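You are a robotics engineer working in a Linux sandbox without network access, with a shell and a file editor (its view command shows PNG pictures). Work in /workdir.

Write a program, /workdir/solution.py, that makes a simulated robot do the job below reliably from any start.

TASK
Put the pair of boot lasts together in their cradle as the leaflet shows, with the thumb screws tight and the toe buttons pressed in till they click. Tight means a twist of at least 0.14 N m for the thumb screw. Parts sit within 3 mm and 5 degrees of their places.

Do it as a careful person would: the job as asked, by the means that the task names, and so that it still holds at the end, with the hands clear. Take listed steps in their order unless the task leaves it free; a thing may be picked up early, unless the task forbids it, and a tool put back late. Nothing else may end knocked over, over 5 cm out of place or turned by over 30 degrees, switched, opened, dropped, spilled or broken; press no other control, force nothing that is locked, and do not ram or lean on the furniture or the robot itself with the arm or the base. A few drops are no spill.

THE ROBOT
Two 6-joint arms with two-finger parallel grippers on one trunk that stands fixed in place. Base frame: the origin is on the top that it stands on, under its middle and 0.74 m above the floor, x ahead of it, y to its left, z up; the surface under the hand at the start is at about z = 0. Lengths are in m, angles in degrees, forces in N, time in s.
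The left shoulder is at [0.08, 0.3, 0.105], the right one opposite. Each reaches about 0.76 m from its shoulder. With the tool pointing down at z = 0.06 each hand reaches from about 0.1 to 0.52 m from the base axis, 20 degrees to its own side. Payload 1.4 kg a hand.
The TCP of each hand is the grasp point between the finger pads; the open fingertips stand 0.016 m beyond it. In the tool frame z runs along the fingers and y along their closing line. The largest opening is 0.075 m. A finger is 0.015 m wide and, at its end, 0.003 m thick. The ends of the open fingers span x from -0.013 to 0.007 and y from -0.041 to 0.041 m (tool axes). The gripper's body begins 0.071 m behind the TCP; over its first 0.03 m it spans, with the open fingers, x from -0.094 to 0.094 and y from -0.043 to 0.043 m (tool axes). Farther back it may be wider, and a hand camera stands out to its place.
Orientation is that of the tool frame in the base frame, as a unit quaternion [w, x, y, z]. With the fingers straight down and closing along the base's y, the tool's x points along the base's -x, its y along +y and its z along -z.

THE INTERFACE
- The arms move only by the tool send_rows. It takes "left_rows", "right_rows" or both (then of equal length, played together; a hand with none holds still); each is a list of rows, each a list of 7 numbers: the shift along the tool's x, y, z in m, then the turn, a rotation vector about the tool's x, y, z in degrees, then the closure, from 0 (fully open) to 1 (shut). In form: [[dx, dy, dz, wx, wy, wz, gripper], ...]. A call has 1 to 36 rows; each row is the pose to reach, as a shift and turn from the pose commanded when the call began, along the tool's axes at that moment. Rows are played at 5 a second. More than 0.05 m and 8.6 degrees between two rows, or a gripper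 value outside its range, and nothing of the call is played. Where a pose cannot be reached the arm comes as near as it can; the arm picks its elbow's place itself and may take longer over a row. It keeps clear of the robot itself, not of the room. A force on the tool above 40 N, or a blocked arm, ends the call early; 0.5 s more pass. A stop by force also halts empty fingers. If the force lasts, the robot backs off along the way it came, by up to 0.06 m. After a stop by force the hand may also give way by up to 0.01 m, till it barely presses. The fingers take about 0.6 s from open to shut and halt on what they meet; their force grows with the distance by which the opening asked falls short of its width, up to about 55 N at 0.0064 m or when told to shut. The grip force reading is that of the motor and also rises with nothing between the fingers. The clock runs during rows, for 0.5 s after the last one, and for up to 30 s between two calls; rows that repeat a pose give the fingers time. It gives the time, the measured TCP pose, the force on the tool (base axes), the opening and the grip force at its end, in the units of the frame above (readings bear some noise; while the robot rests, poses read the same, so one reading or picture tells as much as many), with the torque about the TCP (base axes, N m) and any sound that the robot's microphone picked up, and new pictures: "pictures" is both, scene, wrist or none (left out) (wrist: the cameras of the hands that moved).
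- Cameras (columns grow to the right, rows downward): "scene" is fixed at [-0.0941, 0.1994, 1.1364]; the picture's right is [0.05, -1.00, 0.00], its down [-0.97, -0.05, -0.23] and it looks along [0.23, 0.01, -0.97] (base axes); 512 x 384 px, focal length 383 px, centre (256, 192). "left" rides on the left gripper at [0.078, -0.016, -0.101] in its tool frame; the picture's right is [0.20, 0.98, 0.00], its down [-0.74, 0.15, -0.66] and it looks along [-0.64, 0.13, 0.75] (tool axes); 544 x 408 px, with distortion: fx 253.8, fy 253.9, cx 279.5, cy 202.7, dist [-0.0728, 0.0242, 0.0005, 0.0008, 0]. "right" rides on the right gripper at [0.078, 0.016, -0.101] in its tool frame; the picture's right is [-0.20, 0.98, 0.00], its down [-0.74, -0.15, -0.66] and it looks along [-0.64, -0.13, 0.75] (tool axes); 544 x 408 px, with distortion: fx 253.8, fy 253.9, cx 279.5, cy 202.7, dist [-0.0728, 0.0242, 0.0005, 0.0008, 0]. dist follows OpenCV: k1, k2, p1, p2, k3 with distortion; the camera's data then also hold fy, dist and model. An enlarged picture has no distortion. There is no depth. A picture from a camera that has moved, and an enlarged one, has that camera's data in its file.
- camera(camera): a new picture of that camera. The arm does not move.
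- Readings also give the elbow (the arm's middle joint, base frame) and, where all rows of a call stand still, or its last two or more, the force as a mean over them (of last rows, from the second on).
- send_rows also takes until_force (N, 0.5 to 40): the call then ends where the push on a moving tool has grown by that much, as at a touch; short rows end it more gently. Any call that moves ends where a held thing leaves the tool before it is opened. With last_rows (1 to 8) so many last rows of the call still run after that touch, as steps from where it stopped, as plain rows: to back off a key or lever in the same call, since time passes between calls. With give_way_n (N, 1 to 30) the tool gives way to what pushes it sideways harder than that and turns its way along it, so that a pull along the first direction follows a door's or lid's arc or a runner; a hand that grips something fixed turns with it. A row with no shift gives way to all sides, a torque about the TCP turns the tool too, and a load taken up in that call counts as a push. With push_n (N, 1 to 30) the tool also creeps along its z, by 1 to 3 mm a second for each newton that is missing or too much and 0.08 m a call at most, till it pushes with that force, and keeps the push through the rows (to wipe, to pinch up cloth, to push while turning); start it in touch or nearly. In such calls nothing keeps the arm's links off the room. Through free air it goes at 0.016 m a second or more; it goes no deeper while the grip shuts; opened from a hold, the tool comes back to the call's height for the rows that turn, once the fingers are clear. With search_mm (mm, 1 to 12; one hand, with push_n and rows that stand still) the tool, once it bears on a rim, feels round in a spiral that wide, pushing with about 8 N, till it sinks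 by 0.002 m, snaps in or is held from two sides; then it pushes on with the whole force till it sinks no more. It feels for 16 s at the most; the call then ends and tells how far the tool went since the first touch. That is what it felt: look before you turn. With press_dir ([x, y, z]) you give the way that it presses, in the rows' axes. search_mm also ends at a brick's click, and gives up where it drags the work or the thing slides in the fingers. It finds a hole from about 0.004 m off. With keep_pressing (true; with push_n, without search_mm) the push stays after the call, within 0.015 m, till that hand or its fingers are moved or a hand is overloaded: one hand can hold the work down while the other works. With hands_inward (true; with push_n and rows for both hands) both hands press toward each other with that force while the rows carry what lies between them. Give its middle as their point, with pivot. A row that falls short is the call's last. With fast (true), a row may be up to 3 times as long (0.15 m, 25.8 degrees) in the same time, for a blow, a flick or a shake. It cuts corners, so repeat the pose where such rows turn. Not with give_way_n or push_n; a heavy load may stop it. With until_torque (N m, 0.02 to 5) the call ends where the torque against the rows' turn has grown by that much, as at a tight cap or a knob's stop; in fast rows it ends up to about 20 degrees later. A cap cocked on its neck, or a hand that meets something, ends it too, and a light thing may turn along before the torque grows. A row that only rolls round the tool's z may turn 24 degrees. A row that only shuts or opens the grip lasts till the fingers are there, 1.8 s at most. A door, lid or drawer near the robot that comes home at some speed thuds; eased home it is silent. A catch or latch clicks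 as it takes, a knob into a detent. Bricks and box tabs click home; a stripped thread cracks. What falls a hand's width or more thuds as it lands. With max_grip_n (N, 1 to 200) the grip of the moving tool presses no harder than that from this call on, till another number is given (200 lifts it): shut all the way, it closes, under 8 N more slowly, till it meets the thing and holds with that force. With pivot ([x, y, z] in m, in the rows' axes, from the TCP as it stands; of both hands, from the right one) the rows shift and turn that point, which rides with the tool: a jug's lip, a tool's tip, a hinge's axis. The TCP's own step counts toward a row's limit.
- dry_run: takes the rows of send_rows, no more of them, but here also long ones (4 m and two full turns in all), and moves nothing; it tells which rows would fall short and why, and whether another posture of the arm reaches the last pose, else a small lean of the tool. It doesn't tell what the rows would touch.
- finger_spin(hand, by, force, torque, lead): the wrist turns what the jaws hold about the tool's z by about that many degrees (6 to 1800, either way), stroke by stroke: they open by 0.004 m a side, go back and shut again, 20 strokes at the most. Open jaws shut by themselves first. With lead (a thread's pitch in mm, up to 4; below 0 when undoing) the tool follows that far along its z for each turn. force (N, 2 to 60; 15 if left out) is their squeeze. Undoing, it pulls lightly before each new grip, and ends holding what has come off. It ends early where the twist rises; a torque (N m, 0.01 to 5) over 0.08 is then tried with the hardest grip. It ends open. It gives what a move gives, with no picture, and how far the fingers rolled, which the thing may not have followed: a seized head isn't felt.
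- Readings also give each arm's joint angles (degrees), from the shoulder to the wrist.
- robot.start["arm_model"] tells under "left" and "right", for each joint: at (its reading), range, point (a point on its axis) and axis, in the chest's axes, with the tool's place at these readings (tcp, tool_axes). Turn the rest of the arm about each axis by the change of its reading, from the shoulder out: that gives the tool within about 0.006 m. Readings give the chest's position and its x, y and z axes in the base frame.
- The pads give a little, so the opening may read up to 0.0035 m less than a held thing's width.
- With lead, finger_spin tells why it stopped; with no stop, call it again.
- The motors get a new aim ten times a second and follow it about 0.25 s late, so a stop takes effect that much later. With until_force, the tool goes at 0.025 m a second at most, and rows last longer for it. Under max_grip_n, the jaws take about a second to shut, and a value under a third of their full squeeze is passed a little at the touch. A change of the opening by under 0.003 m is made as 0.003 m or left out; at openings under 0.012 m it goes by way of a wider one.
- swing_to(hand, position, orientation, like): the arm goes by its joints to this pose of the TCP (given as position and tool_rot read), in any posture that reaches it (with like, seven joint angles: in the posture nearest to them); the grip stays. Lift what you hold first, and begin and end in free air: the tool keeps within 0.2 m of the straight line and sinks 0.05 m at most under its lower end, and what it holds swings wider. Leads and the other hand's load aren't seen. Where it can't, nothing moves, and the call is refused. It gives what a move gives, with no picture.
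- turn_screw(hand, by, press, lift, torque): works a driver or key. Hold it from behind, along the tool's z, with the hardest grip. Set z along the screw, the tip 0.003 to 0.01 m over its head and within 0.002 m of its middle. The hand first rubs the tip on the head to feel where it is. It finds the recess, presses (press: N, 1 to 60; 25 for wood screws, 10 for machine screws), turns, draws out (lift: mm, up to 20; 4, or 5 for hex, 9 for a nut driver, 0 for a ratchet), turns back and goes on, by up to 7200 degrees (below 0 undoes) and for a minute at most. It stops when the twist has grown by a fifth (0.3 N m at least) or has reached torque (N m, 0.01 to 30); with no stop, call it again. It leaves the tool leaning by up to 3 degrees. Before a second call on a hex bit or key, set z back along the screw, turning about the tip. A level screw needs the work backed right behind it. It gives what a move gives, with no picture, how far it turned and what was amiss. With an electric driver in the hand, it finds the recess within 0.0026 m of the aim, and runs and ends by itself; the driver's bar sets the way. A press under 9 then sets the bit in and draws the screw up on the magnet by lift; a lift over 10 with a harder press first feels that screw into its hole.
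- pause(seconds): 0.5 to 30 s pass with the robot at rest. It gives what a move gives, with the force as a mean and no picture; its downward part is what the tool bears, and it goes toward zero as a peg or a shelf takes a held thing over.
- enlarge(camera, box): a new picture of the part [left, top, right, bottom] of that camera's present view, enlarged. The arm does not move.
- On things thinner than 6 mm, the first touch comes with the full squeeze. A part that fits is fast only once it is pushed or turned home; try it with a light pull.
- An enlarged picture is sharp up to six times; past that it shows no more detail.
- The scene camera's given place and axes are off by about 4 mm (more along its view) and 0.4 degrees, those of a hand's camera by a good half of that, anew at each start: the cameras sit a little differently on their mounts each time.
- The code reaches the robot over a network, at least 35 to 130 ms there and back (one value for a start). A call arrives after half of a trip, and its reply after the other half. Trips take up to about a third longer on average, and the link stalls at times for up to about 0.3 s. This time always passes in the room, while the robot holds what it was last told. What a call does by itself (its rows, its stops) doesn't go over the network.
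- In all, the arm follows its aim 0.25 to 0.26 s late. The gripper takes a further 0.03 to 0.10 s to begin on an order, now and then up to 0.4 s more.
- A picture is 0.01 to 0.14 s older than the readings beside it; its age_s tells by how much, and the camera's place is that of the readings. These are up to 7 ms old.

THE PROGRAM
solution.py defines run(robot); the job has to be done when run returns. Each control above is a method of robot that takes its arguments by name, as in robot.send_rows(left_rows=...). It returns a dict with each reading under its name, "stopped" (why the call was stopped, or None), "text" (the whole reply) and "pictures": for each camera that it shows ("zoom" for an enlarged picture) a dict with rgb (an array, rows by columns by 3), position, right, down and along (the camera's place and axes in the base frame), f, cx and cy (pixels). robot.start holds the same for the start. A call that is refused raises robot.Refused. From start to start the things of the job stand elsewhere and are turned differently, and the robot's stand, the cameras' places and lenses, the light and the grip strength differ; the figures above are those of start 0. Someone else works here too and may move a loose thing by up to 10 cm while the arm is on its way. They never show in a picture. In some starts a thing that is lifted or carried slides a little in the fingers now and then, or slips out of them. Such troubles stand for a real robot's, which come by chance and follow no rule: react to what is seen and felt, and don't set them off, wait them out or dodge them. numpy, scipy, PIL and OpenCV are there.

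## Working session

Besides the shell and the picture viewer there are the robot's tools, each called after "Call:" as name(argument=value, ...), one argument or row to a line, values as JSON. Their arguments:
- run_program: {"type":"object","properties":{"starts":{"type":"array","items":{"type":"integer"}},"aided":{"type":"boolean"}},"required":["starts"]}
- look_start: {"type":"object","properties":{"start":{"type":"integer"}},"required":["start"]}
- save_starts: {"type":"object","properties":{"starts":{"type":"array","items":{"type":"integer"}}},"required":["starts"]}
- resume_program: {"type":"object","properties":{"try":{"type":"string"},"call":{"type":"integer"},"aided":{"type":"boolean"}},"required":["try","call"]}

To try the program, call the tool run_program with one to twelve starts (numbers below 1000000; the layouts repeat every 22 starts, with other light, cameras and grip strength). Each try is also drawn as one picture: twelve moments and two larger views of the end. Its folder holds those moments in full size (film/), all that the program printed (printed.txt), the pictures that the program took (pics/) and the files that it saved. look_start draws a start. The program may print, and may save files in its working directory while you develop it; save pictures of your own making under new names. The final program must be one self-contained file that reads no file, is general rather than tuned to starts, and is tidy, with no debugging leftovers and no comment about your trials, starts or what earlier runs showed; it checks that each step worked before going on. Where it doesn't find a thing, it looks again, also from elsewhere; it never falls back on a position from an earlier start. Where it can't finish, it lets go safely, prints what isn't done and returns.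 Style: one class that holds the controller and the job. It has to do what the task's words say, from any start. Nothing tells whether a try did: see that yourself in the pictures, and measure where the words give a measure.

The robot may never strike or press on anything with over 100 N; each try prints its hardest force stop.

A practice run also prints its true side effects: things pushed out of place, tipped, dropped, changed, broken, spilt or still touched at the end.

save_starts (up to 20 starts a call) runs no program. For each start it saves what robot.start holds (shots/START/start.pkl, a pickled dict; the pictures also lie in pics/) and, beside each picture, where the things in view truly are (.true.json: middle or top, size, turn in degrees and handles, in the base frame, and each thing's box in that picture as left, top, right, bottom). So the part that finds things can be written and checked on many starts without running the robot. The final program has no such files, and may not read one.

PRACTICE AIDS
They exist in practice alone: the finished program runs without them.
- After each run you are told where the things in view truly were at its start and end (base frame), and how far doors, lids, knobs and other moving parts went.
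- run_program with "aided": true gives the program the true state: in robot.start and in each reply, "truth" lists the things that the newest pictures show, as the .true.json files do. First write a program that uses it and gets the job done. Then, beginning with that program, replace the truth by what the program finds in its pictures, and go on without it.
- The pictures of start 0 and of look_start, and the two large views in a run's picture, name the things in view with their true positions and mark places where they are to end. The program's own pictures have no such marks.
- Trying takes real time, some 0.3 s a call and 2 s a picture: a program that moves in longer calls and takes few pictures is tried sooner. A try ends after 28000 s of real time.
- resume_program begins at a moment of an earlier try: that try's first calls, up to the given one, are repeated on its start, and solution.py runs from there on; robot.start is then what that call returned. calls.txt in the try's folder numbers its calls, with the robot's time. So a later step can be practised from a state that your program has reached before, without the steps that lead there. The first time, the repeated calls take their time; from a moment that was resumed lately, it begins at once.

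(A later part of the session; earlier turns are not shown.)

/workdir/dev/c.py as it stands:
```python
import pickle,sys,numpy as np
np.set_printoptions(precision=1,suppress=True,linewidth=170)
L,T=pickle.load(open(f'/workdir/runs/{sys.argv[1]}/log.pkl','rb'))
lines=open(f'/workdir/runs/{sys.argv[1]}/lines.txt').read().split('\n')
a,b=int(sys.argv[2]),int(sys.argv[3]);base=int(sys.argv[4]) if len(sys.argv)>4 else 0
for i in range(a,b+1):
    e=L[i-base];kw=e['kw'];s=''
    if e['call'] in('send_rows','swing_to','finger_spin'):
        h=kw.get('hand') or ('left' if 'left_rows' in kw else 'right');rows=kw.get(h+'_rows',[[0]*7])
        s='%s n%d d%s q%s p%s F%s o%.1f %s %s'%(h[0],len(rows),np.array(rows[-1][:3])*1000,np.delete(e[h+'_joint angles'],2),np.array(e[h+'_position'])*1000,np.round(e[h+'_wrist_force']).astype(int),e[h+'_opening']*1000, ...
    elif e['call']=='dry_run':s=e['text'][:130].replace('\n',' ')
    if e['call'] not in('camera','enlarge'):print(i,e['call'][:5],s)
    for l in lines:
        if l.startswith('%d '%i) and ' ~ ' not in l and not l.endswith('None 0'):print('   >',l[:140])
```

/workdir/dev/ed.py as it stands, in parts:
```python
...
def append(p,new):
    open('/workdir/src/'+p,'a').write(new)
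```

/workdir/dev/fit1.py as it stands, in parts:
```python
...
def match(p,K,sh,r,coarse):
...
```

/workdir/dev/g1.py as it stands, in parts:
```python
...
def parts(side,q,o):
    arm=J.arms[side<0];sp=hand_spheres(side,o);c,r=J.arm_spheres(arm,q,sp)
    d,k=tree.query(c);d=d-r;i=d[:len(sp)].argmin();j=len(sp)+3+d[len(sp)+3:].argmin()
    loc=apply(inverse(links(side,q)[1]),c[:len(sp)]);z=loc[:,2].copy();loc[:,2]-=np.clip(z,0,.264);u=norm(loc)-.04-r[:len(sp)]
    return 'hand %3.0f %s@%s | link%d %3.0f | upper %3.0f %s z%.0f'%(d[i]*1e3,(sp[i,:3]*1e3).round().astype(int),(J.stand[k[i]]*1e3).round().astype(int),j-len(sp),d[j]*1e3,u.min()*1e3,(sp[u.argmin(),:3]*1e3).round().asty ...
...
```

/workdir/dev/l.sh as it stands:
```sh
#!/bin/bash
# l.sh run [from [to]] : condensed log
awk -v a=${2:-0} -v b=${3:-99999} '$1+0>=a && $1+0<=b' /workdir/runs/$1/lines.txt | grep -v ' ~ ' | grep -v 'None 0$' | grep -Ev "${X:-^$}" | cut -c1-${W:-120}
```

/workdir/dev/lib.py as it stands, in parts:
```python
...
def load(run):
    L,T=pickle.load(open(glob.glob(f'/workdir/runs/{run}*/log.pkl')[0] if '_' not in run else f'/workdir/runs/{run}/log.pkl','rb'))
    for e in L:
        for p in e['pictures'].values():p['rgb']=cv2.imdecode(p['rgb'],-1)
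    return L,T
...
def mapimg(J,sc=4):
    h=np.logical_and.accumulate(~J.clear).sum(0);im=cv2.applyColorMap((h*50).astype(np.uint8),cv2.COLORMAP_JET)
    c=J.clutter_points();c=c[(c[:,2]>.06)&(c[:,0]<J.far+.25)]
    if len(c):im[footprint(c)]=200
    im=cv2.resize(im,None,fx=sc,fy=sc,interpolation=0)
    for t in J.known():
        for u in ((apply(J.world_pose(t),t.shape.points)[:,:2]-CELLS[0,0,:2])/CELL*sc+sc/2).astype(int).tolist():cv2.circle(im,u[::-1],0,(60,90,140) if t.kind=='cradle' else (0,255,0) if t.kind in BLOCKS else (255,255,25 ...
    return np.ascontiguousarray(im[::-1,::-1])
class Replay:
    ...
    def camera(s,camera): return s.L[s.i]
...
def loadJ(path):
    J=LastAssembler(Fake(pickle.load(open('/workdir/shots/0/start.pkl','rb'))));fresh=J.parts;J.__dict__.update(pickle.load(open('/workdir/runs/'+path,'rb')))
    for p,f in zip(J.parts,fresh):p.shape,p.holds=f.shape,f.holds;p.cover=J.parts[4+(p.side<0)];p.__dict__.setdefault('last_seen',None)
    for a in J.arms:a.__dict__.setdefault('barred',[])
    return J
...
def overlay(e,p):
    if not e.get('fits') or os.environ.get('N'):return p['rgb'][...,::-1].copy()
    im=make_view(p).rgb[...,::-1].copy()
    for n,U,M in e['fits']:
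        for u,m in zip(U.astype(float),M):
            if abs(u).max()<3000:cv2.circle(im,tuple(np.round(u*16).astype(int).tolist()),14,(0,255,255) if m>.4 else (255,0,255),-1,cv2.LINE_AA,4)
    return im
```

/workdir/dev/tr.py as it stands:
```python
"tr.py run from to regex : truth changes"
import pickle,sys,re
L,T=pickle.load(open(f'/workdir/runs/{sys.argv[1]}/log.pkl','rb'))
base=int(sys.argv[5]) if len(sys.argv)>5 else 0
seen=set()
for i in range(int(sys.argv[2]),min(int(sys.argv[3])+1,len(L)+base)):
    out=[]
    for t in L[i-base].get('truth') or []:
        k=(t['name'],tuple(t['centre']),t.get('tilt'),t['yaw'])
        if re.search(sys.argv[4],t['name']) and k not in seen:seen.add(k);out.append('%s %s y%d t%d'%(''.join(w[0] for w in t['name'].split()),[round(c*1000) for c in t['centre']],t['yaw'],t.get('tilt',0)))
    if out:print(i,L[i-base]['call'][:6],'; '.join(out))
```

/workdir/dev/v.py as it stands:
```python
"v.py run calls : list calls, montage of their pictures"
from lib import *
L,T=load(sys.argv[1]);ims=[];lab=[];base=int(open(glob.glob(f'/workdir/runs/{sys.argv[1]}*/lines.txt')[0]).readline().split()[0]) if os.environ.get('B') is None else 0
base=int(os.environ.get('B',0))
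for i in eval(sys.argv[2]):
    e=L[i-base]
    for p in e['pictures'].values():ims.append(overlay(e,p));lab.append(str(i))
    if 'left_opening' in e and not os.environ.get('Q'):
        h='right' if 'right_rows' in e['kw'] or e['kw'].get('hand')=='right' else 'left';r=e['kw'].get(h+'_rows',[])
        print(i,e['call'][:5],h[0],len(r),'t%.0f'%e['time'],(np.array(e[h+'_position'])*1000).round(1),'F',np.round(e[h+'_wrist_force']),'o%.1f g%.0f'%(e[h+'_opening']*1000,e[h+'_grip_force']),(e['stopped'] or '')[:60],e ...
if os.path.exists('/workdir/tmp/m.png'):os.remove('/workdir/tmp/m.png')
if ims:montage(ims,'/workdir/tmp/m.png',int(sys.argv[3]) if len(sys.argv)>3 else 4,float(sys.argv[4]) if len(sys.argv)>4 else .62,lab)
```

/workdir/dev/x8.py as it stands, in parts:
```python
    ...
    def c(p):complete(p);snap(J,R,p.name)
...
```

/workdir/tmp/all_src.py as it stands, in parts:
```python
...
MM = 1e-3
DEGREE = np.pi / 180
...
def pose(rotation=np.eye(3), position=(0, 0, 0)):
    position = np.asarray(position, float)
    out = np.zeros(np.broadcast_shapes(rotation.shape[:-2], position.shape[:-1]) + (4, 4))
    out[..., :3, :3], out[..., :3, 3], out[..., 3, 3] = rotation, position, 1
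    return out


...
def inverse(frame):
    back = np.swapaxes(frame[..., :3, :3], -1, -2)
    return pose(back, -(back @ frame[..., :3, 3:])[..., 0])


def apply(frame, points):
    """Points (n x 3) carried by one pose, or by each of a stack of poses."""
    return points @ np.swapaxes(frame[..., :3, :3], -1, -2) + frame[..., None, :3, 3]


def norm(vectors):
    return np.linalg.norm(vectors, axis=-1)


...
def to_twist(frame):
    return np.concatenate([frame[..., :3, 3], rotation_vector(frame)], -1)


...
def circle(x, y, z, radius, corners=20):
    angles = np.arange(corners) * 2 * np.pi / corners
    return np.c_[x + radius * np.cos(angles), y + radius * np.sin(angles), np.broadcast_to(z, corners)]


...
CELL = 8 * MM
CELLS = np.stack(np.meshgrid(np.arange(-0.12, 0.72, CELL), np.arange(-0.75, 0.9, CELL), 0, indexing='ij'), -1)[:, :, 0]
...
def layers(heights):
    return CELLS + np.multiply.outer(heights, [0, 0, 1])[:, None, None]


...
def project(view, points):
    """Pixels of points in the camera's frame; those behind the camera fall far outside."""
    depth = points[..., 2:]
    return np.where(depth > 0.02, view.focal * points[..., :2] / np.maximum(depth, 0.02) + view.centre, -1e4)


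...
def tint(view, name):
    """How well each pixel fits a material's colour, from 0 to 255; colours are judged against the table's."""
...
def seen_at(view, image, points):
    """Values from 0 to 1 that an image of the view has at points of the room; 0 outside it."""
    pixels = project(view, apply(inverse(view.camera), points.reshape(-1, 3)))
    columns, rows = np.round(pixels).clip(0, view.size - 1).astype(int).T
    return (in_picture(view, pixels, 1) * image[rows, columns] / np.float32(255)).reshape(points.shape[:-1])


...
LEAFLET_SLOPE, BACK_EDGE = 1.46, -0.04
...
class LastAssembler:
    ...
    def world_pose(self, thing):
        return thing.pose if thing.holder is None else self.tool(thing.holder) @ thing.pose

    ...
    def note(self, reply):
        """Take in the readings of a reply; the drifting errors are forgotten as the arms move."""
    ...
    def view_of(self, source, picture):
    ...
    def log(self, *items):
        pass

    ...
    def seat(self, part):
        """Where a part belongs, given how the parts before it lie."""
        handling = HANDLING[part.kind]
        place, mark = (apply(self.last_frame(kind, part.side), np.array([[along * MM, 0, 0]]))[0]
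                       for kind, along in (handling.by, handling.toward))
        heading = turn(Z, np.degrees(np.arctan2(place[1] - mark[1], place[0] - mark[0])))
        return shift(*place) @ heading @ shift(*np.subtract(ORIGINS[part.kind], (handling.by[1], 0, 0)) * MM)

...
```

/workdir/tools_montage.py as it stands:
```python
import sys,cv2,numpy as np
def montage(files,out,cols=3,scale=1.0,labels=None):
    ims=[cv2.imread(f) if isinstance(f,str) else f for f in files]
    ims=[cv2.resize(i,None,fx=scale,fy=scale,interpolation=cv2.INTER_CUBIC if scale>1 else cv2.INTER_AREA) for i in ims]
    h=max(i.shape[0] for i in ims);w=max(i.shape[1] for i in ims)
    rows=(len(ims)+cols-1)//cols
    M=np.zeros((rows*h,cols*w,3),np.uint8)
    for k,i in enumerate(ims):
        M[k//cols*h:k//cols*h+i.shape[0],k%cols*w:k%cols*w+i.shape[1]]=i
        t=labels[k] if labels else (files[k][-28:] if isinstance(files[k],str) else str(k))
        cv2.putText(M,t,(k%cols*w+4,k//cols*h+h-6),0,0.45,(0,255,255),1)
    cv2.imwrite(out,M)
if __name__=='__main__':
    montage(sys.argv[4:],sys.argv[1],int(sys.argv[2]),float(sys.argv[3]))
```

```bash
cd /workdir/dev; python3 c.py 030_start18 1025 1056 | cut -c1-180; grep -E '^(102[5-9]|10[34][0-9]) ' ../runs/030_start18/lines.txt | grep '~' | cut -c1-150; python3 tr.py 030_start18 1025 1060 'right (fore|heel)|blue'; python3 - <<'E'
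from lib import *
for r in ('030_start18/J_543.pkl','030_start18/J_932.pkl'):
    J=loadJ(r);print(J.wall,[a.sag for a in J.arms],J.parts[9].pose)
import glob
for f in glob.glob('/workdir/runs/030_start[256]/J_*.pkl')[::3]:
    J=loadJ(f[14:]);print(f[14:],round(J.wall,3),[a.sag.round(1) for a in J.arms])
E
```

```text
1025 send_ l n3 d[0. 0. 0.] q[-90.5  35.2  93.8  70.1  65.2  54.4] p[159.8 608.3  23.3] F[0 1 0] o12.4  
   > 1025 closed right button 0.0124 [0.0010 0.0005 0.0001 0.0030 -0.0025 0.0041]
1026 send_ l n6 d[ 27.5   0.2 -41.7] q[-90.1  31.8  88.7  78.6  65.3  54.6] p[161.3 607.8  66.5] F[0 1 0] o12.4  
   > 1028 in hand [0.95 0.12 1.00 -0.08 0.38 0.24]
1029 dry_r every row is in reach
1030 send_ l n24 d[152.6 106.   71.1] q[-66.3 -21.3 140.2  49.7  32.  -76.5] p[247.3 432.3  88.5] F[ 0  0 -1] o12.4  
   > 1032 aim right button True 16.2 (cc lh lf rf li ri)
1033 send_ l n6 d[27.1  0.2 13. ] q[-66.6 -18.3 145.4  42.7  31.8 -77.3] p[246.  431.3  59. ] F[ 1 -1 -2] o12.4  
1034 send_ l n2 d[-3.7  1.5 -2.8] q[-66.7 -18.7 144.8  43.3  32.2 -76.3] p[245.6 432.7  61.8] F[0 1 0] o12.4  
1035 send_ l n2 d[ 2.  -1.4  3.3] q[-66.7 -18.1 145.   42.6  31.7 -77. ] p[246.7 433.   60.5] F[-1  0  0] o12.4  
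   > 1036 reg 1 0.519 2.24 [0.21 -0.52 -0.23 0.09 0.13 -0.24]
   > 1037 aim right button True 2 (cc lh li ri rb)
1038 send_ l n2 d[-1.5 -0.7 -2.7] q[-67.1 -18.6 145.2  43.2  31.4 -77.6] p[245.4 432.1  61.4] F[1 0 0] o12.4  
   > 1039 reg 1 0.529 0.995 [0.18 0.56 -0.17 0.05 0.14 0.04]
   > 1040 aim right button True 0 (cc lh li ri rb)
1041 send_ l n6 d[15.   1.1  9. ] q[-67.3 -16.6 147.5  39.   30.5 -77.9] p[247.1 432.1  48.8] F[-2 -1  3] o12.4  
   > 1041 stage (0 0 -1.5) [-1.1 0.4 1.1 1.2 0.0 165.0]
1042 send_ l n2 d[-4.3  0.3 -0.9] q[-67.2 -16.6 147.5  39.   30.4 -77.8] p[247.3 432.2  49.1] F[ 0 -1  1] o12.4  
1043 send_ l n3 d[0. 0. 0.] q[-67.2 -16.7 147.5  38.9  30.4 -77.8] p[247.5 432.1  49.3] F[-1  0  1] o15.1  
1044 send_ l n6 d[ -2.5  -1.5 -45.8] q[ -79.4  -12.8  138.8   65.3   29.7 -102.3] p[211.7 440.9  75.5] F[ 0 -1 -1] o23.5  
   > 1046 lean [2.1 -1.7 -3.4 -3.0 -3.6 -3.1 -1.3 0.3 -1.2 -2.3 -3.0 -1.7 -2.0]
   > 1047 reg 1 0.469 3.91 [0.61 -1.06 -0.01 -0.13 0.13 -0.28]
   > 1048 seated? right button False
1049 send_ l n6 d[-43.3  -0.8 -20. ] q[ -78.8  -16.   130.4   76.1   29.7 -101.4] p[213.5 441.  120.2] F[ 0  0 -1] o23.5  
   > 1051 lean [1.9 0.4 -3.0 -3.0 -2.5 -2.1 -2.1 1.1 -0.4 -1.3 -0.0 0.4 0.8]
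   > 1052 reg 1 0.515 9.18 [-0.18 0.47 -0.68 0.52 0.01 0.18]
   > 1053 seated? right button [-0.1 -2.7 -1.0 1.6 0.2 0.1]
   > 1053 over right button left 0.285
1054 send_ l n3 d[0. 0. 0.] q[ -78.8  -16.   130.3   76.3   29.7 -101.4] p[213.4 441.  120.6] F[0 0 0] o0.0  
1055 dry_r every row is in reach
1056 send_ l n19 d[-2.4  4.7 42.5] q[-41.6   0.8 109.   73.6  91.7  45.8] p[249.4 432.3 103.2] F[-1  0 -1] o0.0  
1026 ~ 0.4 [-0.25 -0.26 0.04 0.15 -0.14 -0.08] [0.2 0.5 -1.7] [0.1 -3.7 -5.0 8.7 -0.0 0.1]
1030 ~ 0.85 [-0.10 0.00 -0.07 0.40 -0.28 0.25] [0.42 0.92 -0.57] [23.6 -53.4 51.4 -28.0 -33.3 -130.9]
1033 ~ 0.6 [0.14 -0.24 -0.35 0.16 0.19 0.33] [-0.1 -1.1 -1.9] [-0.1 2.6 4.8 -6.5 -0.1 -0.7]
1034 ~ 0.6 [0.07 0.14 0.25 -0.40 -0.23 -0.55] [-0.52 0.21 0.92] [-0.02 -0.23 -0.35 0.21 0.15 0.37]
1035 ~ 0.6 [0.07 -0.47 0.05 0.28 0.26 0.08] [0.75 0.82 -0.46] [0.04 0.12 0.25 -0.35 -0.22 -0.53]
1038 ~ 0.6 [0.06 0.31 -0.12 0.03 -0.11 -0.19] [-0.43 0.00 0.23] [-0.38 -0.31 0.07 0.88 -0.46 -0.88]
1041 ~ 0 [0.18 0.21 -0.00 -0.12 0.83 0.04] [1.0 -0.4 2.4] [-0.1 2.0 2.3 -3.9 -0.1 -0.5]
1042 ~ 0 [-0.10 -0.00 -0.00 -0.03 0.10 -0.10] [0.25 -0.29 0.21] [0.0000 0.0000 0.0000 0.0000 0.0000 0.0000]
1044 ~ 0.4 [-0.03 0.18 0.05 -0.03 0.23 -0.22] [0.49 0.20 1.12] [-12.2 4.1 -8.7 26.1 -0.5 -24.7]
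1049 ~ 0.4 [-0.27 0.04 0.12 0.07 -0.09 -0.26] [0.47 0.05 0.44] [0.2 -3.4 -8.2 11.3 -0.0 0.4]
1025 send_r rf [277, 439, 36] y180 t0; rhp [401, 442, 54] y180 t0; btb [162, 618, 8] y-119 t90; bmf [418, -350, 16] y-90 t0
1026 send_r btb [161, 618, 51] y-119 t90
1030 send_r btb [248, 440, 81] y158 t1
1033 send_r btb [248, 438, 52] y158 t1
1034 send_r btb [247, 440, 54] y158 t1
1035 send_r btb [248, 440, 53] y158 t1
1038 send_r btb [248, 439, 54] y158 t2
1041 send_r btb [249, 439, 42] y158 t2
1043 send_r btb [250, 439, 42] y159 t0
1044 send_r rf [252, 446, 43] y177 t4; rhp [377, 443, 57] y177 t3; btb [225, 447, 50] y157 t4
0.8220000000000014 [array([ 0.097, -0.227,  0.034, -0.215,  0.013, -0.009]), array([ 0.058,  0.304, -0.536,  0.36 ,  0.071, -0.097])] [[ 1.    -0.    -0.003  0.438]
 [ 0.     1.    -0.     0.759]
 [ 0.003  0.     1.     0.037]
 [ 0.     0.     0.     1.   ]]
0.8380000000000014 [array([-0.123, -0.141, -0.001,  0.083,  0.009, -0.175]), array([-0.191,  0.535, -0.938,  0.621,  0.255, -0.36 ])] None
030_start6/J_459.pkl 0.798 [array([ 0.2,  0.1, -0.3,  0.3,  0. , -0.1]), array([-0.4, -0.5,  0.9,  0.1, -0.3,  0.3])]
030_start6/J_234.pkl 0.79 [array([-0.1, -0.1, -0. ,  0. ,  0. , -0. ]), array([-0.4, -0.5,  0.9,  0.1, -0.3,  0.3])]
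030_start6/J_706.pkl 0.798 [array([-0. , -0.1,  0. ,  0. ,  0.1,  0. ]), array([-0.4, -0.5,  0.9,  0.1, -0.3,  0.3])]
030_start6/J_137.pkl 0.79 [array([ 0.1, -0.4, -0.5,  1.1,  0.7,  0.2]), array([-0.4, -0.5,  0.9,  0.1, -0.3,  0.3])]
030_start5/J_331.pkl 0.75 [array([-0.1,  0. , -0.3, -0. , -0. , -0. ]), array([ 0.2, -0.1,  0.1, -0.1,  0.2, -0.1])]
030_start5/J_194.pkl 0.75 [array([ 0.1, -0.2, -0.2,  1.3, -0.2,  0. ]), array([ 0.2, -0.1,  0.1, -0.1,  0.2, -0.1])]
030_start5/J_674.pkl 0.75 [array([ 0.2, -0.1, -0.1,  0.1, -0. ,  0.1]), array([ 0.3, -0. , -0. , -0. ,  0.2, -0. ])]
030_start5/J_242.pkl 0.75 [array([ 0. , -0.3, -0.3,  1.2,  0.7, -0. ]), array([ 0.2, -0.1,  0.1, -0.1,  0.2, -0.1])]
030_start5/J_299.pkl 0.75 [array([ 0.1, -0.5, -0.9, -0.3, -0.1,  0. ]), array([ 0.2, -0.1,  0.1, -0.1,  0.2, -0.1])]
030_start2/J_127.pkl 0.598 [array([-0.1, -0.3, -0.5,  1.4, -0.3,  0. ]), array([-1. ,  0.6, -1.3,  0.9, -1. , -0.2])]
030_start2/J_161.pkl 0.598 [array([-0.1, -0.9, -0.7, -0.7,  0.2,  0. ]), array([-1. ,  0.6, -1.3,  0.9, -1. , -0.2])]
030_start2/J_706.pkl 0.598 [array([ 0.5,  0.4, -0.4, -0. ,  0.4,  0.2]), array([ 0.3,  0.1, -1.1,  0.7, -0.1,  0.4])]
030_start2/J_235.pkl 0.598 [array([-0.7,  0.5, -0.4, -0.3, -0.7, -0.5]), array([-0. , -0.3, -0.3, -0.1,  0.2,  0.2])]
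```

```bash
cd /workdir/dev; export OMP_NUM_THREADS=1; Q=1 python3 v.py 030_start18 '[546,549,1028,1031,1034,1035,1037,1038,1045,1046]' 4 .6; python3 - <<'E'
import pickle
L,T=pickle.load(open('/workdir/runs/030_start18/log.pkl','rb'))
print([(i,L[i]['call']) for i in range(1025,1050) if L[i]['pictures']])
E
```

```text
[(1027, 'camera'), (1028, 'enlarge'), (1031, 'camera'), (1032, 'enlarge'), (1036, 'camera'), (1037, 'enlarge'), (1039, 'camera'), (1040, 'enlarge'), (1045, 'camera'), (1046, 'enlarge'), (1047, 'camera'), (1048, 'enlarge')]
```

```bash
cd /workdir/dev; export OMP_NUM_THREADS=1; python3 - <<'E'
from lib import *
L,T=load('030_start18')
print(np.array(L[1044]['kw']['left_rows']).round(3));print(L[1043]['kw'],L[1043]['text'][:600]);print(L[1042]['time'],L[1043]['time'],L[1044]['time'])
import glob
fs=sorted(glob.glob('/workdir/runs/030_start18/J_*.pkl'),key=lambda f:int(f.split('_')[-1][:-4]))
for f in fs:J=loadJ(f[14:]);print(f[-9:],round(J.wall,3),end='; ')
J=loadJ('030_start18/J_543.pkl')
ims=[mapimg(J,3)]
for i in (546,549,1039,1040,1045):
    e=L[i];ims+=[overlay(e,p) for p in e['pictures'].values()]
montage([cv2.resize(i,(544,408)) for i in ims],'/workdir/tmp/m.png',3,.8,list('m12345'))
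E
```

```text
[[-0.001  0.001 -0.006 -0.056 -0.354 -0.178  0.68 ]
 [-0.002  0.    -0.018 -0.009 -0.564 -0.208  0.68 ]
 [-0.003 -0.    -0.029  0.033 -0.777 -0.231  0.68 ]
 [-0.003 -0.001 -0.041  0.132 -0.644 -0.243  0.68 ]
 [-0.002 -0.002 -0.046  0.225 -0.463 -0.245  0.68 ]
 [-0.002 -0.002 -0.046  0.225 -0.463 -0.245  0.68 ]]
{'left_rows': [[0.0, 0.0, 0.0, 0.0, 0.0, 0.0, 0.6799999999999999], [0.0, 0.0, 0.0, 0.0, 0.0, 0.0, 0.6799999999999999], [0.0, 0.0, 0.0, 0.0, 0.0, 0.0, 0.6799999999999999]], 'pictures': 'none'} time: 1446.8
left_position: [0.2475, 0.4321, 0.0493]
left_tool_rot: [0.496, 0.124, 0.856, -0.075]
left_wrist_force: [-0.6, -0.4, 1.1]
left_mean force: [-0.45, -0.54, 0.47]
left_wrist_torque: [0.1, -0.05, -0.01]
left_opening: 0.0151
left_grip_force: 0.0
left_joint angles: [-67.2, -16.7, 0.0, 147.5, 38.9, 30.4, -77.8]
left_elbow: [0.0381, 0.248, 0.3581]
right_position: [0.3427, -0.1887, 0.4254]
right_tool_rot: [0.522, -0.16, 0.831, 0.103]
right_wrist_force: [-0.2, -0.4, -0.6]
right_mean force: [0.13, 0.13, 0.24]
right_wrist_torque: [0.04, -0.04, 0.02]
right_opening: 0.0
right_grip_force: 41.9
ri
1440.8 1446.8 1448.5
/J_96.pkl 0.79; J_141.pkl 0.79; J_173.pkl 0.79; J_206.pkl 0.79; J_239.pkl 0.79; J_271.pkl 0.79; J_380.pkl 0.806; J_508.pkl 0.822; J_543.pkl 0.822; J_824.pkl 0.838; J_932.pkl 0.838; _1069.pkl 0.838; _1389.pkl 0.838; 
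```

View /workdir/tmp/m.png

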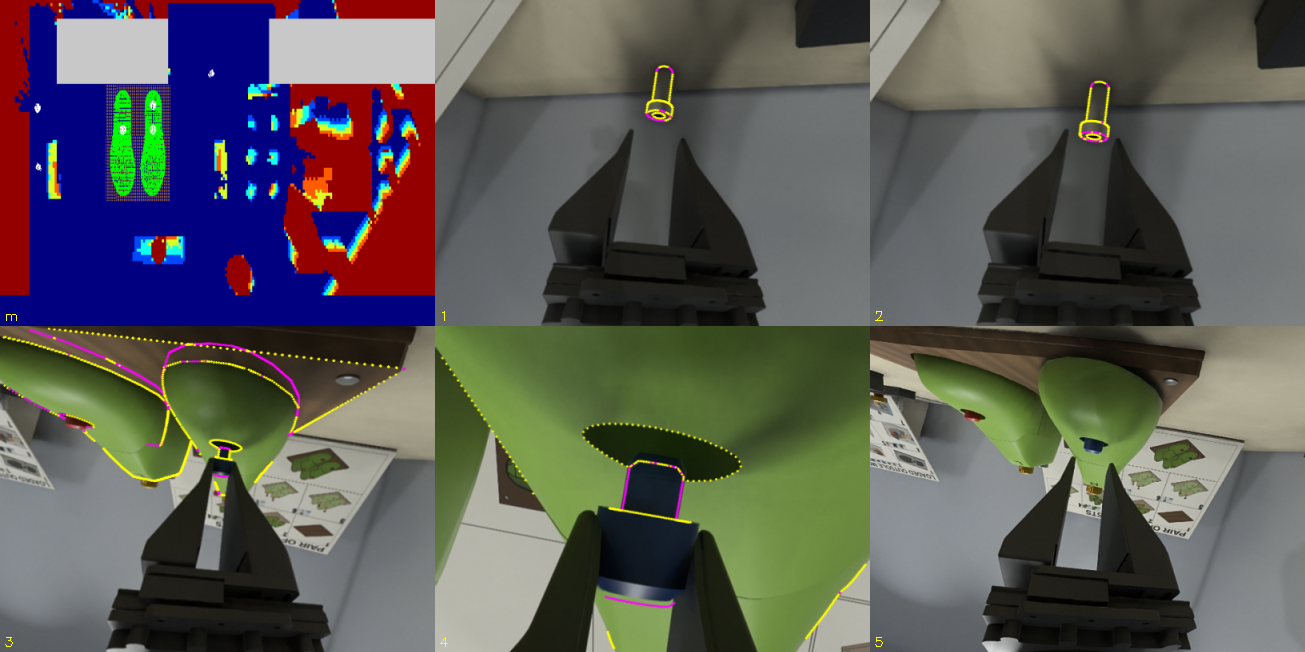

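```bash
cd /workdir/dev; export OMP_NUM_THREADS=1; python3 c.py 030_start18 1056 1075 | cut -c1-170; python3 - <<'E'
from lib import *
for n in (932,1069,1389):
    J=loadJ('030_start18/J_%d.pkl'%n);print(n,J.cradle.pose[:3,3],[(p.name[0]+p.kind[0],None if p.pose is None else (p.pose[:3,3]*1000).round().astype(int).tolist()) for p in J.parts if p.side<0 or p.kind=='fore'],J.arms[0].errors[:6])
E
Q=1 python3 v.py 030_start18 '[1047,1048,1052,1053,1057,1058,1060,1061,1068,1069]' 4 .6
```

```text
1056 send_ l n19 d[-2.4  4.7 42.5] q[-41.6   0.8 109.   73.6  91.7  45.8] p[249.4 432.3 103.2] F[-1  0 -1] o0.0  
   > 1057 reg 8 0.46 810 [-27.7 8.8 0.2 3.2 2.7 -1.7]
1059 send_ l n6 d[-3.1 26.  10.8] q[-43.7  -2.  113.6  71.5  95.1  42.6] p[226.1 437.8  94.1] F[1 0 0] o0.0  
   > 1060 reg 8 0.506 6.92 [0.3 2.6 1.6 0.4 -0.1 0.1]
1062 send_ l n5 d[ 1.2 -5.3 20.6] q[-43.1  -1.1 116.9  67.3  95.5  42.9] p[227.5 437.7  76.3] F[0 0 3] o0.0  
1063 send_ l n12 d[0. 0. 0.] q[-43.2  -1.2 117.4  66.6  95.7  42.9] p[226.8 438.4  74. ] F[ 0  1 15] o0.0  snap
   > 1063 pushed 14 snap [261.4 439.8 67.8] (-0.4 1.2 14.7)
1064 swing l n1 d[0 0 0] q[-43.1  -1.4 117.4  66.9  95.7  42.9] p[226.6 437.9  74.8] F[-1  0  2] o0.0  
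1065 send_ l n6 d[  1.8   3.9 -38. ] q[-42.8  -2.3 110.3  75.1  95.7  43.1] p[227.4 437.  109.8] F[ 0  0 -1] o0.0  
   > 1067 lean [8.1 1.0 1.7 2.1 2.0 4.8 3.7 2.0 2.0 1.1 0.4 0.3 -1.4]
   > 1068 reg 8 0.561 73.5 [0.2 -1.6 2.9 -1.1 -1.2 -1.1]
   > 1069 seated? right button [-0.40 0.36 -0.22 -0.17 -0.31 -0.07]
   > 1069 snap right button t 1468
   > 1069 DONE right button
1070 dry_r every row is in reach
1071 send_ l n23 d[ -51.3 -160.7 -198.1] q[-13.4   7.8  65.9  78.9 103.5 -90.6] p[408.8 467.2 293.3] F[ 0  0 -1] o0.0  
   > 1072 reg 8 0.463 1.06e+03 [9.7 -38.1 -12.5 -3.0 -3.6 -1.2]
1075 dry_r every row is in reach
932 [0.348 0.377 0.   ] [('lf', [291, 320, 6]), ('rf', [291, 436, 5]), ('rh', [417, 434, 5]), ('ri', [357, 435, 55]), ('rs', [382, 435, 110]), ('rt', None), ('rb', [290, 758, 7])] [ 0.482  0.068 -0.123 -3.158 -0.793  2.567]
1069 [0.348 0.377 0.   ] [('lf', [291, 320, 6]), ('rf', [290, 436, 5]), ('rh', [417, 435, 5]), ('ri', [357, 435, 55]), ('rs', [382, 434, 111]), ('rt', None), ('rb', [263, 436, 45])] [ 2.625  2.899 -0.848 -4.873 -3.526  7.217]
1389 [0.348 0.377 0.   ] [('lf', [291, 320, 6]), ('rf', [290, 436, 5]), ('rh', [417, 434, 5]), ('ri', [357, 435, 55]), ('rs', [382, 434, 110]), ('rt', None), ('rb', [262, 437, 44])] [ 0.588 -0.042  0.294 -3.332 -0.656  2.43 ]
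```

View /workdir/tmp/m.png

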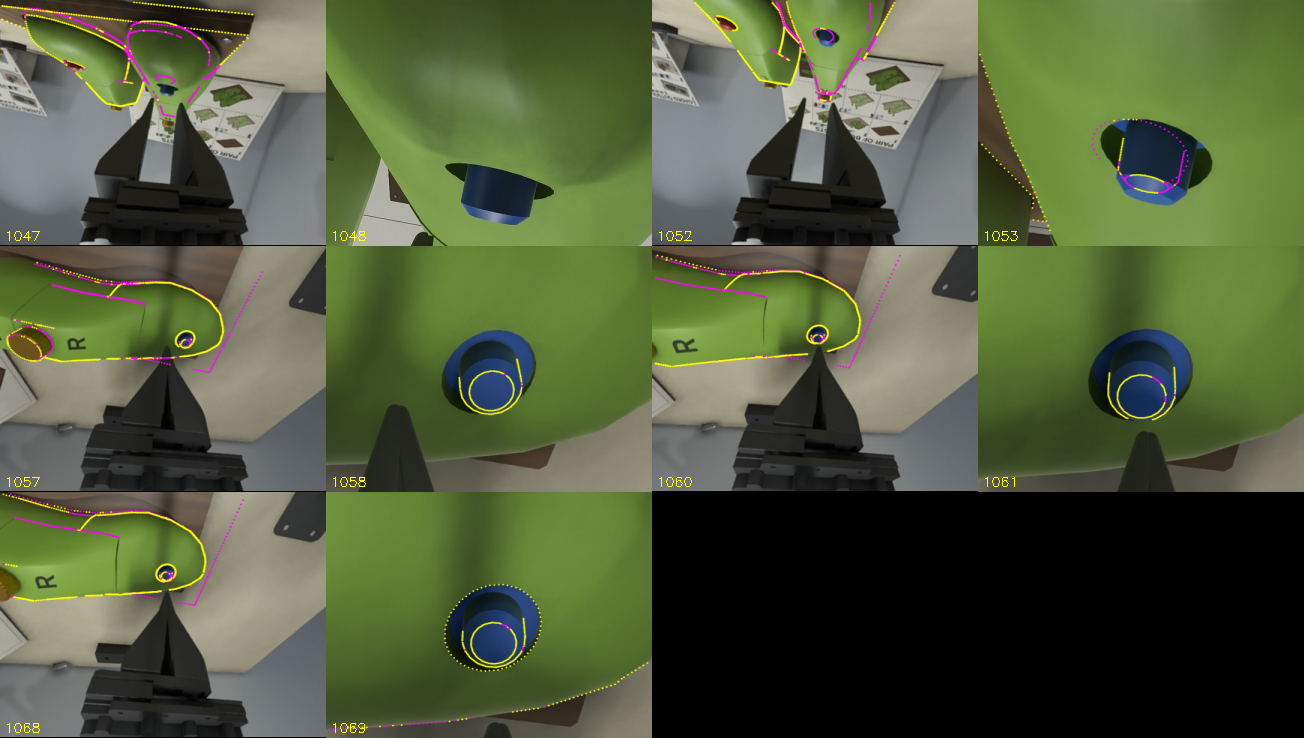

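```bash
cd /workdir/dev; for r in 2 6; do echo == $r; X='stage|aim |stroke|in hand|lean|proud|snap|DONE|over|^[0-9]+ (fore|heel|instep) ' W=100 ./l.sh 030_start$r | awk '!/ reg / || $5>25' | grep -v 'closed'| cut -d' ' -f1-9 | paste -sd'|' | sed 's/left /l/g;s/right /r/g;s/ None//g' ; done; echo == 5;  X='stage|aim |stroke|in hand|lean|proud|snap|DONE|over|^[0-9]+ (fore|heel|instep) ' W=100 ./l.sh 030_start5 0 600| awk '!/ reg / || $5>25' | grep -v 'closed'| cut -d' ' -f1-9 | paste -sd'|' | sed 's/left /l/g;s/right /r/g;s/ None//g'
```

```text
== 2
9 lthimble hollow [0.29 0.13 0.05] 0.87 1|16 lscrew [0.12 -0.15 0.01] 0.53 2|22 rscrew [0.05 0.16 0.01] 0.79 1|27 rthimble hollow [0.16 0.07 0.04] 0.72 1|31 rbutton [0.34 0.54 0.01] 0.71 4|44 lbutton [0.25 -0.20 0.01] 0.64 2|44 move lthimble (l2.1 0 33 0)|68 move lfore (l3 42 0)|98 seated? lfore [0.30 0.30 0.20 0.40 -0.27|98 move rfore (l1.9 42 0)|127 seated? rfore [0.85 0.54 0.34 -0.31 0.14|127 move lheel (l1.3 75 0)|161 seated? lheel [-0.03 0.57 -0.28 0.08 -0.07|161 move rheel (l0.8 75 0)|193 seated? rheel [-0.60 0.11 -0.10 0.06 -0.16|201 move linstep (r1.8 72 0)|235 seated? linstep [0.06 -0.82 0.29 0.14 -0.03|237 move rinstep (l0.9 72 0)|274 seated? rinstep [0.69 0.17 0.52 0.38 -0.04|276 move lscrew (r3 34 0)|338 seated? lscrew [0.0 0.3 2.3 0.1 0.0|416 move rscrew (l5.1 34 0)|417 barred l[85.8 -10.7 138.8 70.4 96.7 109.8]|417 move rscrew (l5.3 34 0)|418 barred l[111.8 -16.1 140.7 59.8 93.3 -40.9]|418 move rscrew (l5.7 82 34 0)|419 barred l[97.5 -30.9 141.6 64.1 82.0 -54.9]|421 move rscrew (r5.4 34 0)|429 resync refused|432 move rscrew (l5.8 34 0)|432 move rscrew (l6.1 34 0)|433 barred l[77.7 -13.9 138.5 71.2 91.3 101.9]|433 move rscrew (l6.6 82 34 0)|459 move rscrew (l3 34 0)|502 seated? rscrew [-0.2 -0.3 3.8 -0.2 0.1|570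 move lthimble (l0.4 33 0)|605 seated? lthimble [-0.0 0.3 -0.4 0.3 1.8|605 move rthimble (l0.3 33 0)|636 seated? rthimble [-0.1 0.4 0.3 -0.0 2.1|638 move lbutton (r4.9 24 0)|690 seated? lbutton [0.15 0.05 -0.00 -0.17 0.13|706 seated? lbutton [0.41 -0.24 -0.18 0.06 0.19|708 move rbutton (l11 90 24 0)|726 rbutton [0.34 0.54 0.01] 0.64 1|726 move rbutton (l11.4 90 27 0)|752 move rbutton (l4.5 24 0)|788 seated? rbutton [0.01 -0.04 -0.05 -0.38 0.25|805 seated? rbutton [0.63 0.38 -0.31 -0.19 0.14
== 6
9 lbutton [0.26 0.46 0.01] 0.66 4|16 lscrew [0.30 0.75 0.01] 0.8 2|18 rbutton [0.15 0.74 0.01] 0.63 2|23 rscrew [0.09 0.09 0.01] 0.7 1|29 lthimble hollow [0.37 0.01 0.04] 0.6 1|39 rthimble hollow [0.42 0.75 0.04] 0.53 1|51 move lbutton (l9.4 90 24 0)|76 move lfore (l0.4 42 0)|107 seated? lfore [0.60 0.01 0.15 0.48 -0.13|107 move rfore (l0.3 42 0)|137 seated? rfore [0.84 -0.34 0.36 0.03 -0.13|137 move lheel (l0.8 75 0)|171 seated? lheel [-0.12 0.20 -0.26 0.32 -0.39|171 move rheel (l0.9 75 0)|204 seated? rheel [0.40 -0.23 -0.14 0.23 -0.33|204 move linstep (l0.8 72 0)|234 seated? linstep [0.87 0.03 0.65 0.14 -0.01|234 move rinstep (l4.6 72 0)|264 seated? rinstep [0.28 0.17 0.22 0.17 -0.10|264 move lscrew (l9.4 82 14 0)|281 reg 8 0.532 34 [3.1 -2.6 -0.3 -0.3|289 move lscrew (l2.8 34 0)|305 slipped lscrew [0.30 0.55 0.11]|309 lscrew [0.19 0.51 0.01] 0.57 1|309 move lscrew (l7.1 82 34 0)|316 reg 8 0.426 399 [5.7 -1.7 1.3 -3.4|333 move lscrew (l2.8 34 0)|350 slipped lscrew [0.22 0.52 0.08]|357 lscrew [0.21 0.54 0.01] 0.61 1|357 move lscrew (l2.8 34 0)|395 seated? lscrew [-0.5 0.7 3.4 0.1 0.1|459 move rscrew (l5.2 34 0)|463 reg 8 0.482 436 [3.9 -5.2 12.5 3.0|509 seated? rscrew [0.4 -0.7 4.4 0.1 -0.4|584 move lthimble (l0.3 33 0)|625 seated? lthimble [-0.1 -0.0 -0.4 0.3 2.0|625 move rthimble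 (l0.6 33 0)|656 seated? rthimble [-0.00 -0.12 -0.16 -0.27 0.90|656 move lbutton (l4.8 24 0)|688 seated? lbutton [-0.18 -0.25 -0.02 0.34 -0.34|706 seated? lbutton [0.87 0.26 -0.39 0.47 -0.21|706 move rbutton (l4 24 0)|742 seated? rbutton [-0.62 -0.04 0.25 0.09 -0.51|760 seated? rbutton [-0.61 0.48 -0.25 -0.40 -0.51
== 5
9 lbutton [0.28 0.26 0.01] 0.62 4|14 lthimble hollow [0.25 0.30 0.04] 0.7 1|18 lscrew [0.52 0.60 0.01] 0.78 1|19 rbutton [0.47 0.65 0.01] 0.62 1|24 rthimble hollow [0.45 0.02 0.04] 0.67 1|28 rscrew [0.24 0.18 0.01] 0.67 1|91 move rscrew (r7 82 34 0)|116 move lthimble (r3.2 0 33 0)|143 move lbutton (l11.2 90 24 0)|167 move lfore (l0.3 42 0)|194 seated? lfore [0.93 0.41 0.27 0.20 -0.02|194 move rfore (l4 42 0)|195 barred l[-111.0 -31.8 151.6 54.5 77.1 111.2]|195 move rfore (l5.8 42 0)|196 barred l[-119.6 -32.9 153.3 54.2 69.1 103.0]|196 move rfore (l4.2 0 42 0)|214 move rfore (l0.2 42 0)|227 reg 1 0.601 47.7 [-2.8 2.7 -0.2 -0.1|242 seated? rfore [0.24 -0.25 0.38 -0.10 -0.07|242 move lheel (l0.7 75 0)|273 seated? lheel [0.45 -0.06 -0.48 0.18 -0.39|273 move rheel (l0.8 75 0)|299 seated? rheel [0.08 -0.13 0.03 0.21 -0.39|299 move linstep (l0.7 72 0)|331 seated? linstep [0.22 0.13 0.03 0.03 0.01|362 reg 8 0.544 541 [2.5 1.7 5.2 3.1|424 move rinstep (l0.9 72 0)|451 seated? rinstep [-0.02 -0.06 0.76 0.37 0.06|451 move lscrew (l6.3 82 34 0)|476 move lscrew (l3.1 34 0)|508 seated? lscrew [-0.2 0.3 3.7 0.1 -0.3|575 move rscrew (l2.8 34 0)
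```

```bash
cd /workdir/dev; export OMP_NUM_THREADS=1; python3 - <<'E'
from lib import *
import glob
for r in ('030_start18','030_start5','030_start2','030_start6','027_start0','027_start17'):
  fs=sorted(glob.glob('/workdir/runs/%s/J_*.pkl'%r),key=lambda f:int(f.split('_')[-1][:-4]))
  for f in (fs[0],fs[-1]):
    J=loadJ(f[14:]);c=J.clear[0,CELLS[:,0,0]>=BACK_EDGE].sum(0);w=J.cradle.pose[1,3]+.41;j=int((w-CELLS[0,0,1])/CELL)
    print(f[14:],J.cradle.pose[:2,3],round(J.wall-w,3),c.max(),c[j-8:j+1],c[j+1:j+9])
J=loadJ('030_start5/J_995.pkl')
for n in (674,922,995,1012):
  J=loadJ('030_start5/J_%d.pkl'%n)
  print(n,[(to_twist(inverse(J.seat(p))@J.world_pose(p))/np.r_[[MM]*3,[DEGREE]*3]).round(1) for p in J.parts[:6:2]])
E
```

```text
030_start18/J_96.pkl [0.348 0.377] 0.003 94 [69 89 91 90 90 89 91 93 93] [0 0 0 0 0 0 0 0]
030_start18/J_1389.pkl [0.348 0.377] 0.051 95 [95 95 95 95 95 95 95 95 95] [94 77 48 44 29 15  5  0]
030_start5/J_194.pkl [0.286 0.333] 0.007 89 [57 74 86 87 87 87 87 87 87] [31  0  0  0  0  0  0  0]
030_start5/J_1012.pkl [0.286 0.333] 0.007 90 [70 89 87 87 87 87 87 87 87] [65  0  0  0  0  0  0  0]
030_start2/J_98.pkl [0.336 0.184] 0.004 93 [72 92 92 92 92 92 92 92 85] [0 0 0 0 0 0 0 0]
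030_start2/J_805.pkl [0.335 0.184] 0.004 93 [93 92 92 93 92 93 93 93 86] [0 0 0 0 0 0 0 0]
030_start6/J_107.pkl [0.334 0.378] 0.002 93 [75 92 92 92 93 93 93 93 92] [0 0 0 0 0 0 0 0]
030_start6/J_760.pkl [0.335 0.377] 0.011 94 [82 94 94 94 94 94 94 94 92] [10  7  6  3  4  5  6  5]
027_start0/J_153.pkl [0.349 0.283] 0.001 94 [77 94 94 94 94 94 94 94 94] [0 0 0 0 0 0 0 0]
027_start0/J_878.pkl [0.349 0.282] 0.002 95 [94 94 94 94 94 94 94 94 94] [0 0 0 0 0 0 0 0]
027_start17/J_131.pkl [0.338 0.08 ] 0.004 93 [74 93 93 93 93 93 93 93 93] [75  5  0  0  0  0  0  0]
027_start17/J_520.pkl [0.337 0.08 ] 0.004 93 [75 93 93 93 93 93 93 93 93] [85  5  0  0  0  0  0  0]
674 [array([-0. ,  0.1,  0.7,  0.1, -0. ,  0.2]), array([ 1.1,  0.6,  0.4,  0.2, -0. , -0.2]), array([ 0.5, -0.1, -0.4, -0.1,  0. ,  0.4])]
922 [array([-1.5, -0.5,  0.6,  0.1, -0.1, -0.3]), array([-7.8, -3.3,  2.6,  0.7,  0.3, -0.6]), array([ 1. ,  2.3, -0.1, -0.1,  0.1, -2.8])]
995 [array([-1.3, -0.5,  0.5, -0. , -0.2, -0.2]), array([-5.7, -1.5,  3. ,  0.9,  0.3, -0.5]), array([-0.1,  0.8,  0.1, -0.1,  0.2, -1.6])]
1012 [array([-1.2, -0.4,  0.5, -0.1, -0.3, -0.2]), array([ 1.9,  0. , 36.6,  0.4, -0.9, -0.6]), array([-0.1, -0.1, -0.1,  0.1,  0.2,  0.1])]
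```

```bash
cd /workdir/dev; export OMP_NUM_THREADS=1; python3 - <<'E'
from lib import *
L,T=load('030_start18')
J=loadJ('030_start18/J_508.pkl');J.views=[];a=J.arms[0];print(a.table,J.arms[1].table)
P=layers([.002])[0];sel=(P[...,1]>.795)&(P[...,0]>-.04)&(P[...,1]<.86);ims=[];lab=[]
for i in range(271,824):
    e=L[i]
    if 'left_opening' in e:J.note(e)
    if e['call']=='camera' and e['kw']['camera']=='left':
        v=J.view_of(a,e['pictures']['left']);bare=cv2.erode(cv2.medianBlur(tint(v,'table'),3)&v.open,np.ones((3,3)))
        n=((seen_at(v,bare,P)>.5)&sel&(norm(P-v.camera[:3,3])<.65)).sum()
        if n>10:
            print(i,n,v.camera[:3,3],end='; ');im=v.rgb[...,::-1].copy();im[bare>128]=im[bare>128]//2+np.uint8([0,0,100])
            U=project(v,apply(inverse(v.camera),np.c_[np.linspace(-.04,.7,200),[.79]*200,[0]*200]))
            for u in U:
                if abs(u).max()<999:cv2.circle(im,tuple(u.astype(int).tolist()),1,(0,255,0))
            ims.append(im);lab.append(str(i))
montage(ims[:8],'/workdir/tmp/m.png',4,.6,lab[:8])
E
```

```text
[ 0.026 -0.131  5.068] [-0.019 -0.131  4.979]
549 16 [0.39  0.623 0.09 ]; 
```

View /workdir/tmp/m.png

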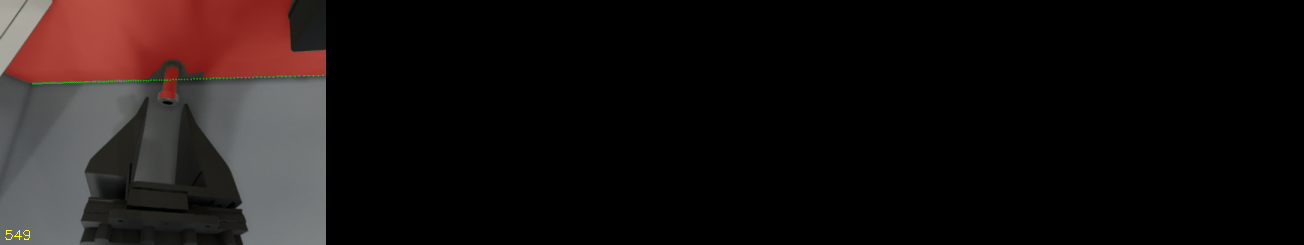

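```bash
cd /workdir/dev; python3 - <<'E'
import re,glob,numpy as np,pickle
np.set_printoptions(precision=1,suppress=True,linewidth=170)
rows=[]
for r in glob.glob('/workdir/runs/030_*')+glob.glob('/workdir/runs/027_*'):
    L,T=pickle.load(open(r+'/log.pkl','rb'))
    for l in open(r+'/lines.txt'):
        m=re.match(r'(\d+) ~ (\S+) \[(.*?)\] \[(.*?)\] \[(.*?)\]',l)
        if m:
            i=int(m[1]);e=L[i];h='left' if 'left_rows' in e['kw'] else 'right'
            a,b,c=(np.array(m[k].split(),float) for k in (3,4,5))
            rows.append((r[-11:],i,float(m[2]),abs(a).max(),np.linalg.norm(b),np.linalg.norm(e[h+'_wrist_force']),bool(e['stopped']),abs(c).max(),e[h+'_opening']*1000,e[h+'_joint angles'][3]))
    del L
for learn in (0.85,0.6,0.4,0):
    A=np.array([r[3:6] for r in rows if r[2]==learn and not r[6]]);print(learn,len(A),np.percentile(A,[50,90,99,100],axis=0).T.tolist().__repr__()[:0],np.percentile(A,[50,90,99,100],axis=0).T.ravel())
for r in rows:
    if r[2]>0 and not r[6] and (r[5]>7 or r[2]==.6 and r[4]>5.5):print(r[0],r[1],r[2],np.array(r[3:6]+r[7:]))
E
```

```text
0.85 794  [  0.6   1.4   3.1  91.4   2.8   6.7  22.1 427.3   1.2   3.2   5.5   8.4]
0.6 1501  [ 0.3  0.7  1.6  5.6  1.4  2.9  5.2 28.3  1.3  4.5  6.3 23.7]
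0.4 319  [ 0.5  1.5  5.8 25.1  2.5 11.6 20.6 38.9  1.1  4.   6.3  7.5]
0 630  [ 0.3  0.8  3.5 26.3  1.1  3.9 16.8 40.   1.7  4.7  6.5 24.1]
030_start18 245 0.6 [ 1.3  8.4  2.3 22.6 72.1 24.8]
030_start18 551 0.6 [ 5.1 21.9 18.3  4.2 32.7 52.7]
030_start18 552 0.6 [ 4.8 19.6 23.2  5.  32.7 52.4]
030_start18 553 0.6 [ 3.5 16.  23.7  4.8 32.7 53.1]
030_start18 737 0.85 [ 2.4 22.6  8.4 57.3  0.  51.3]
030_start18 942 0.6 [ 5.1 28.3 18.7  4.1 23.5 80.6]
030_start18 956 0.6 [ 5.6 22.7 18.7  4.4 23.5 91.6]
030_start18 972 0.6 [  0.4   2.4  10.2   0.5  24.  102.6]
/030_start6 238 0.6 [ 0.9  5.6  2.   5.6 71.9 38.6]
/030_start5 1011 0.4 [  1.4  11.7   7.5  10.2  57.7 101.8]
/030_start2 209 0.6 [ 0.8  5.5  1.3  0.4 72.  81. ]
/030_start2 244 0.6 [ 0.7  7.9  3.1  3.9 72.  37.6]
/030_start2 429 0.6 [ 3.6 21.1  0.6  3.7 34.  75.6]
/027_start0 250 0.6 [ 0.4  0.5  7.1  0.3 58.5 91.1]
/027_start2 162 0.6 [ 0.1  0.6  7.4  0.1 58.5 94.9]
/027_start2 324 0.6 [ 0.6  7.1  0.5  4.3 72.  37.5]
/027_start2 723 0.6 [  0.6   6.    1.6   4.2  32.5 107. ]
027_start17 178 0.6 [ 0.7  5.9  4.7  9.  58.3 55.6]
027_start17 357 0.6 [ 0.4  5.6  1.2  6.4 72.2 52. ]
```

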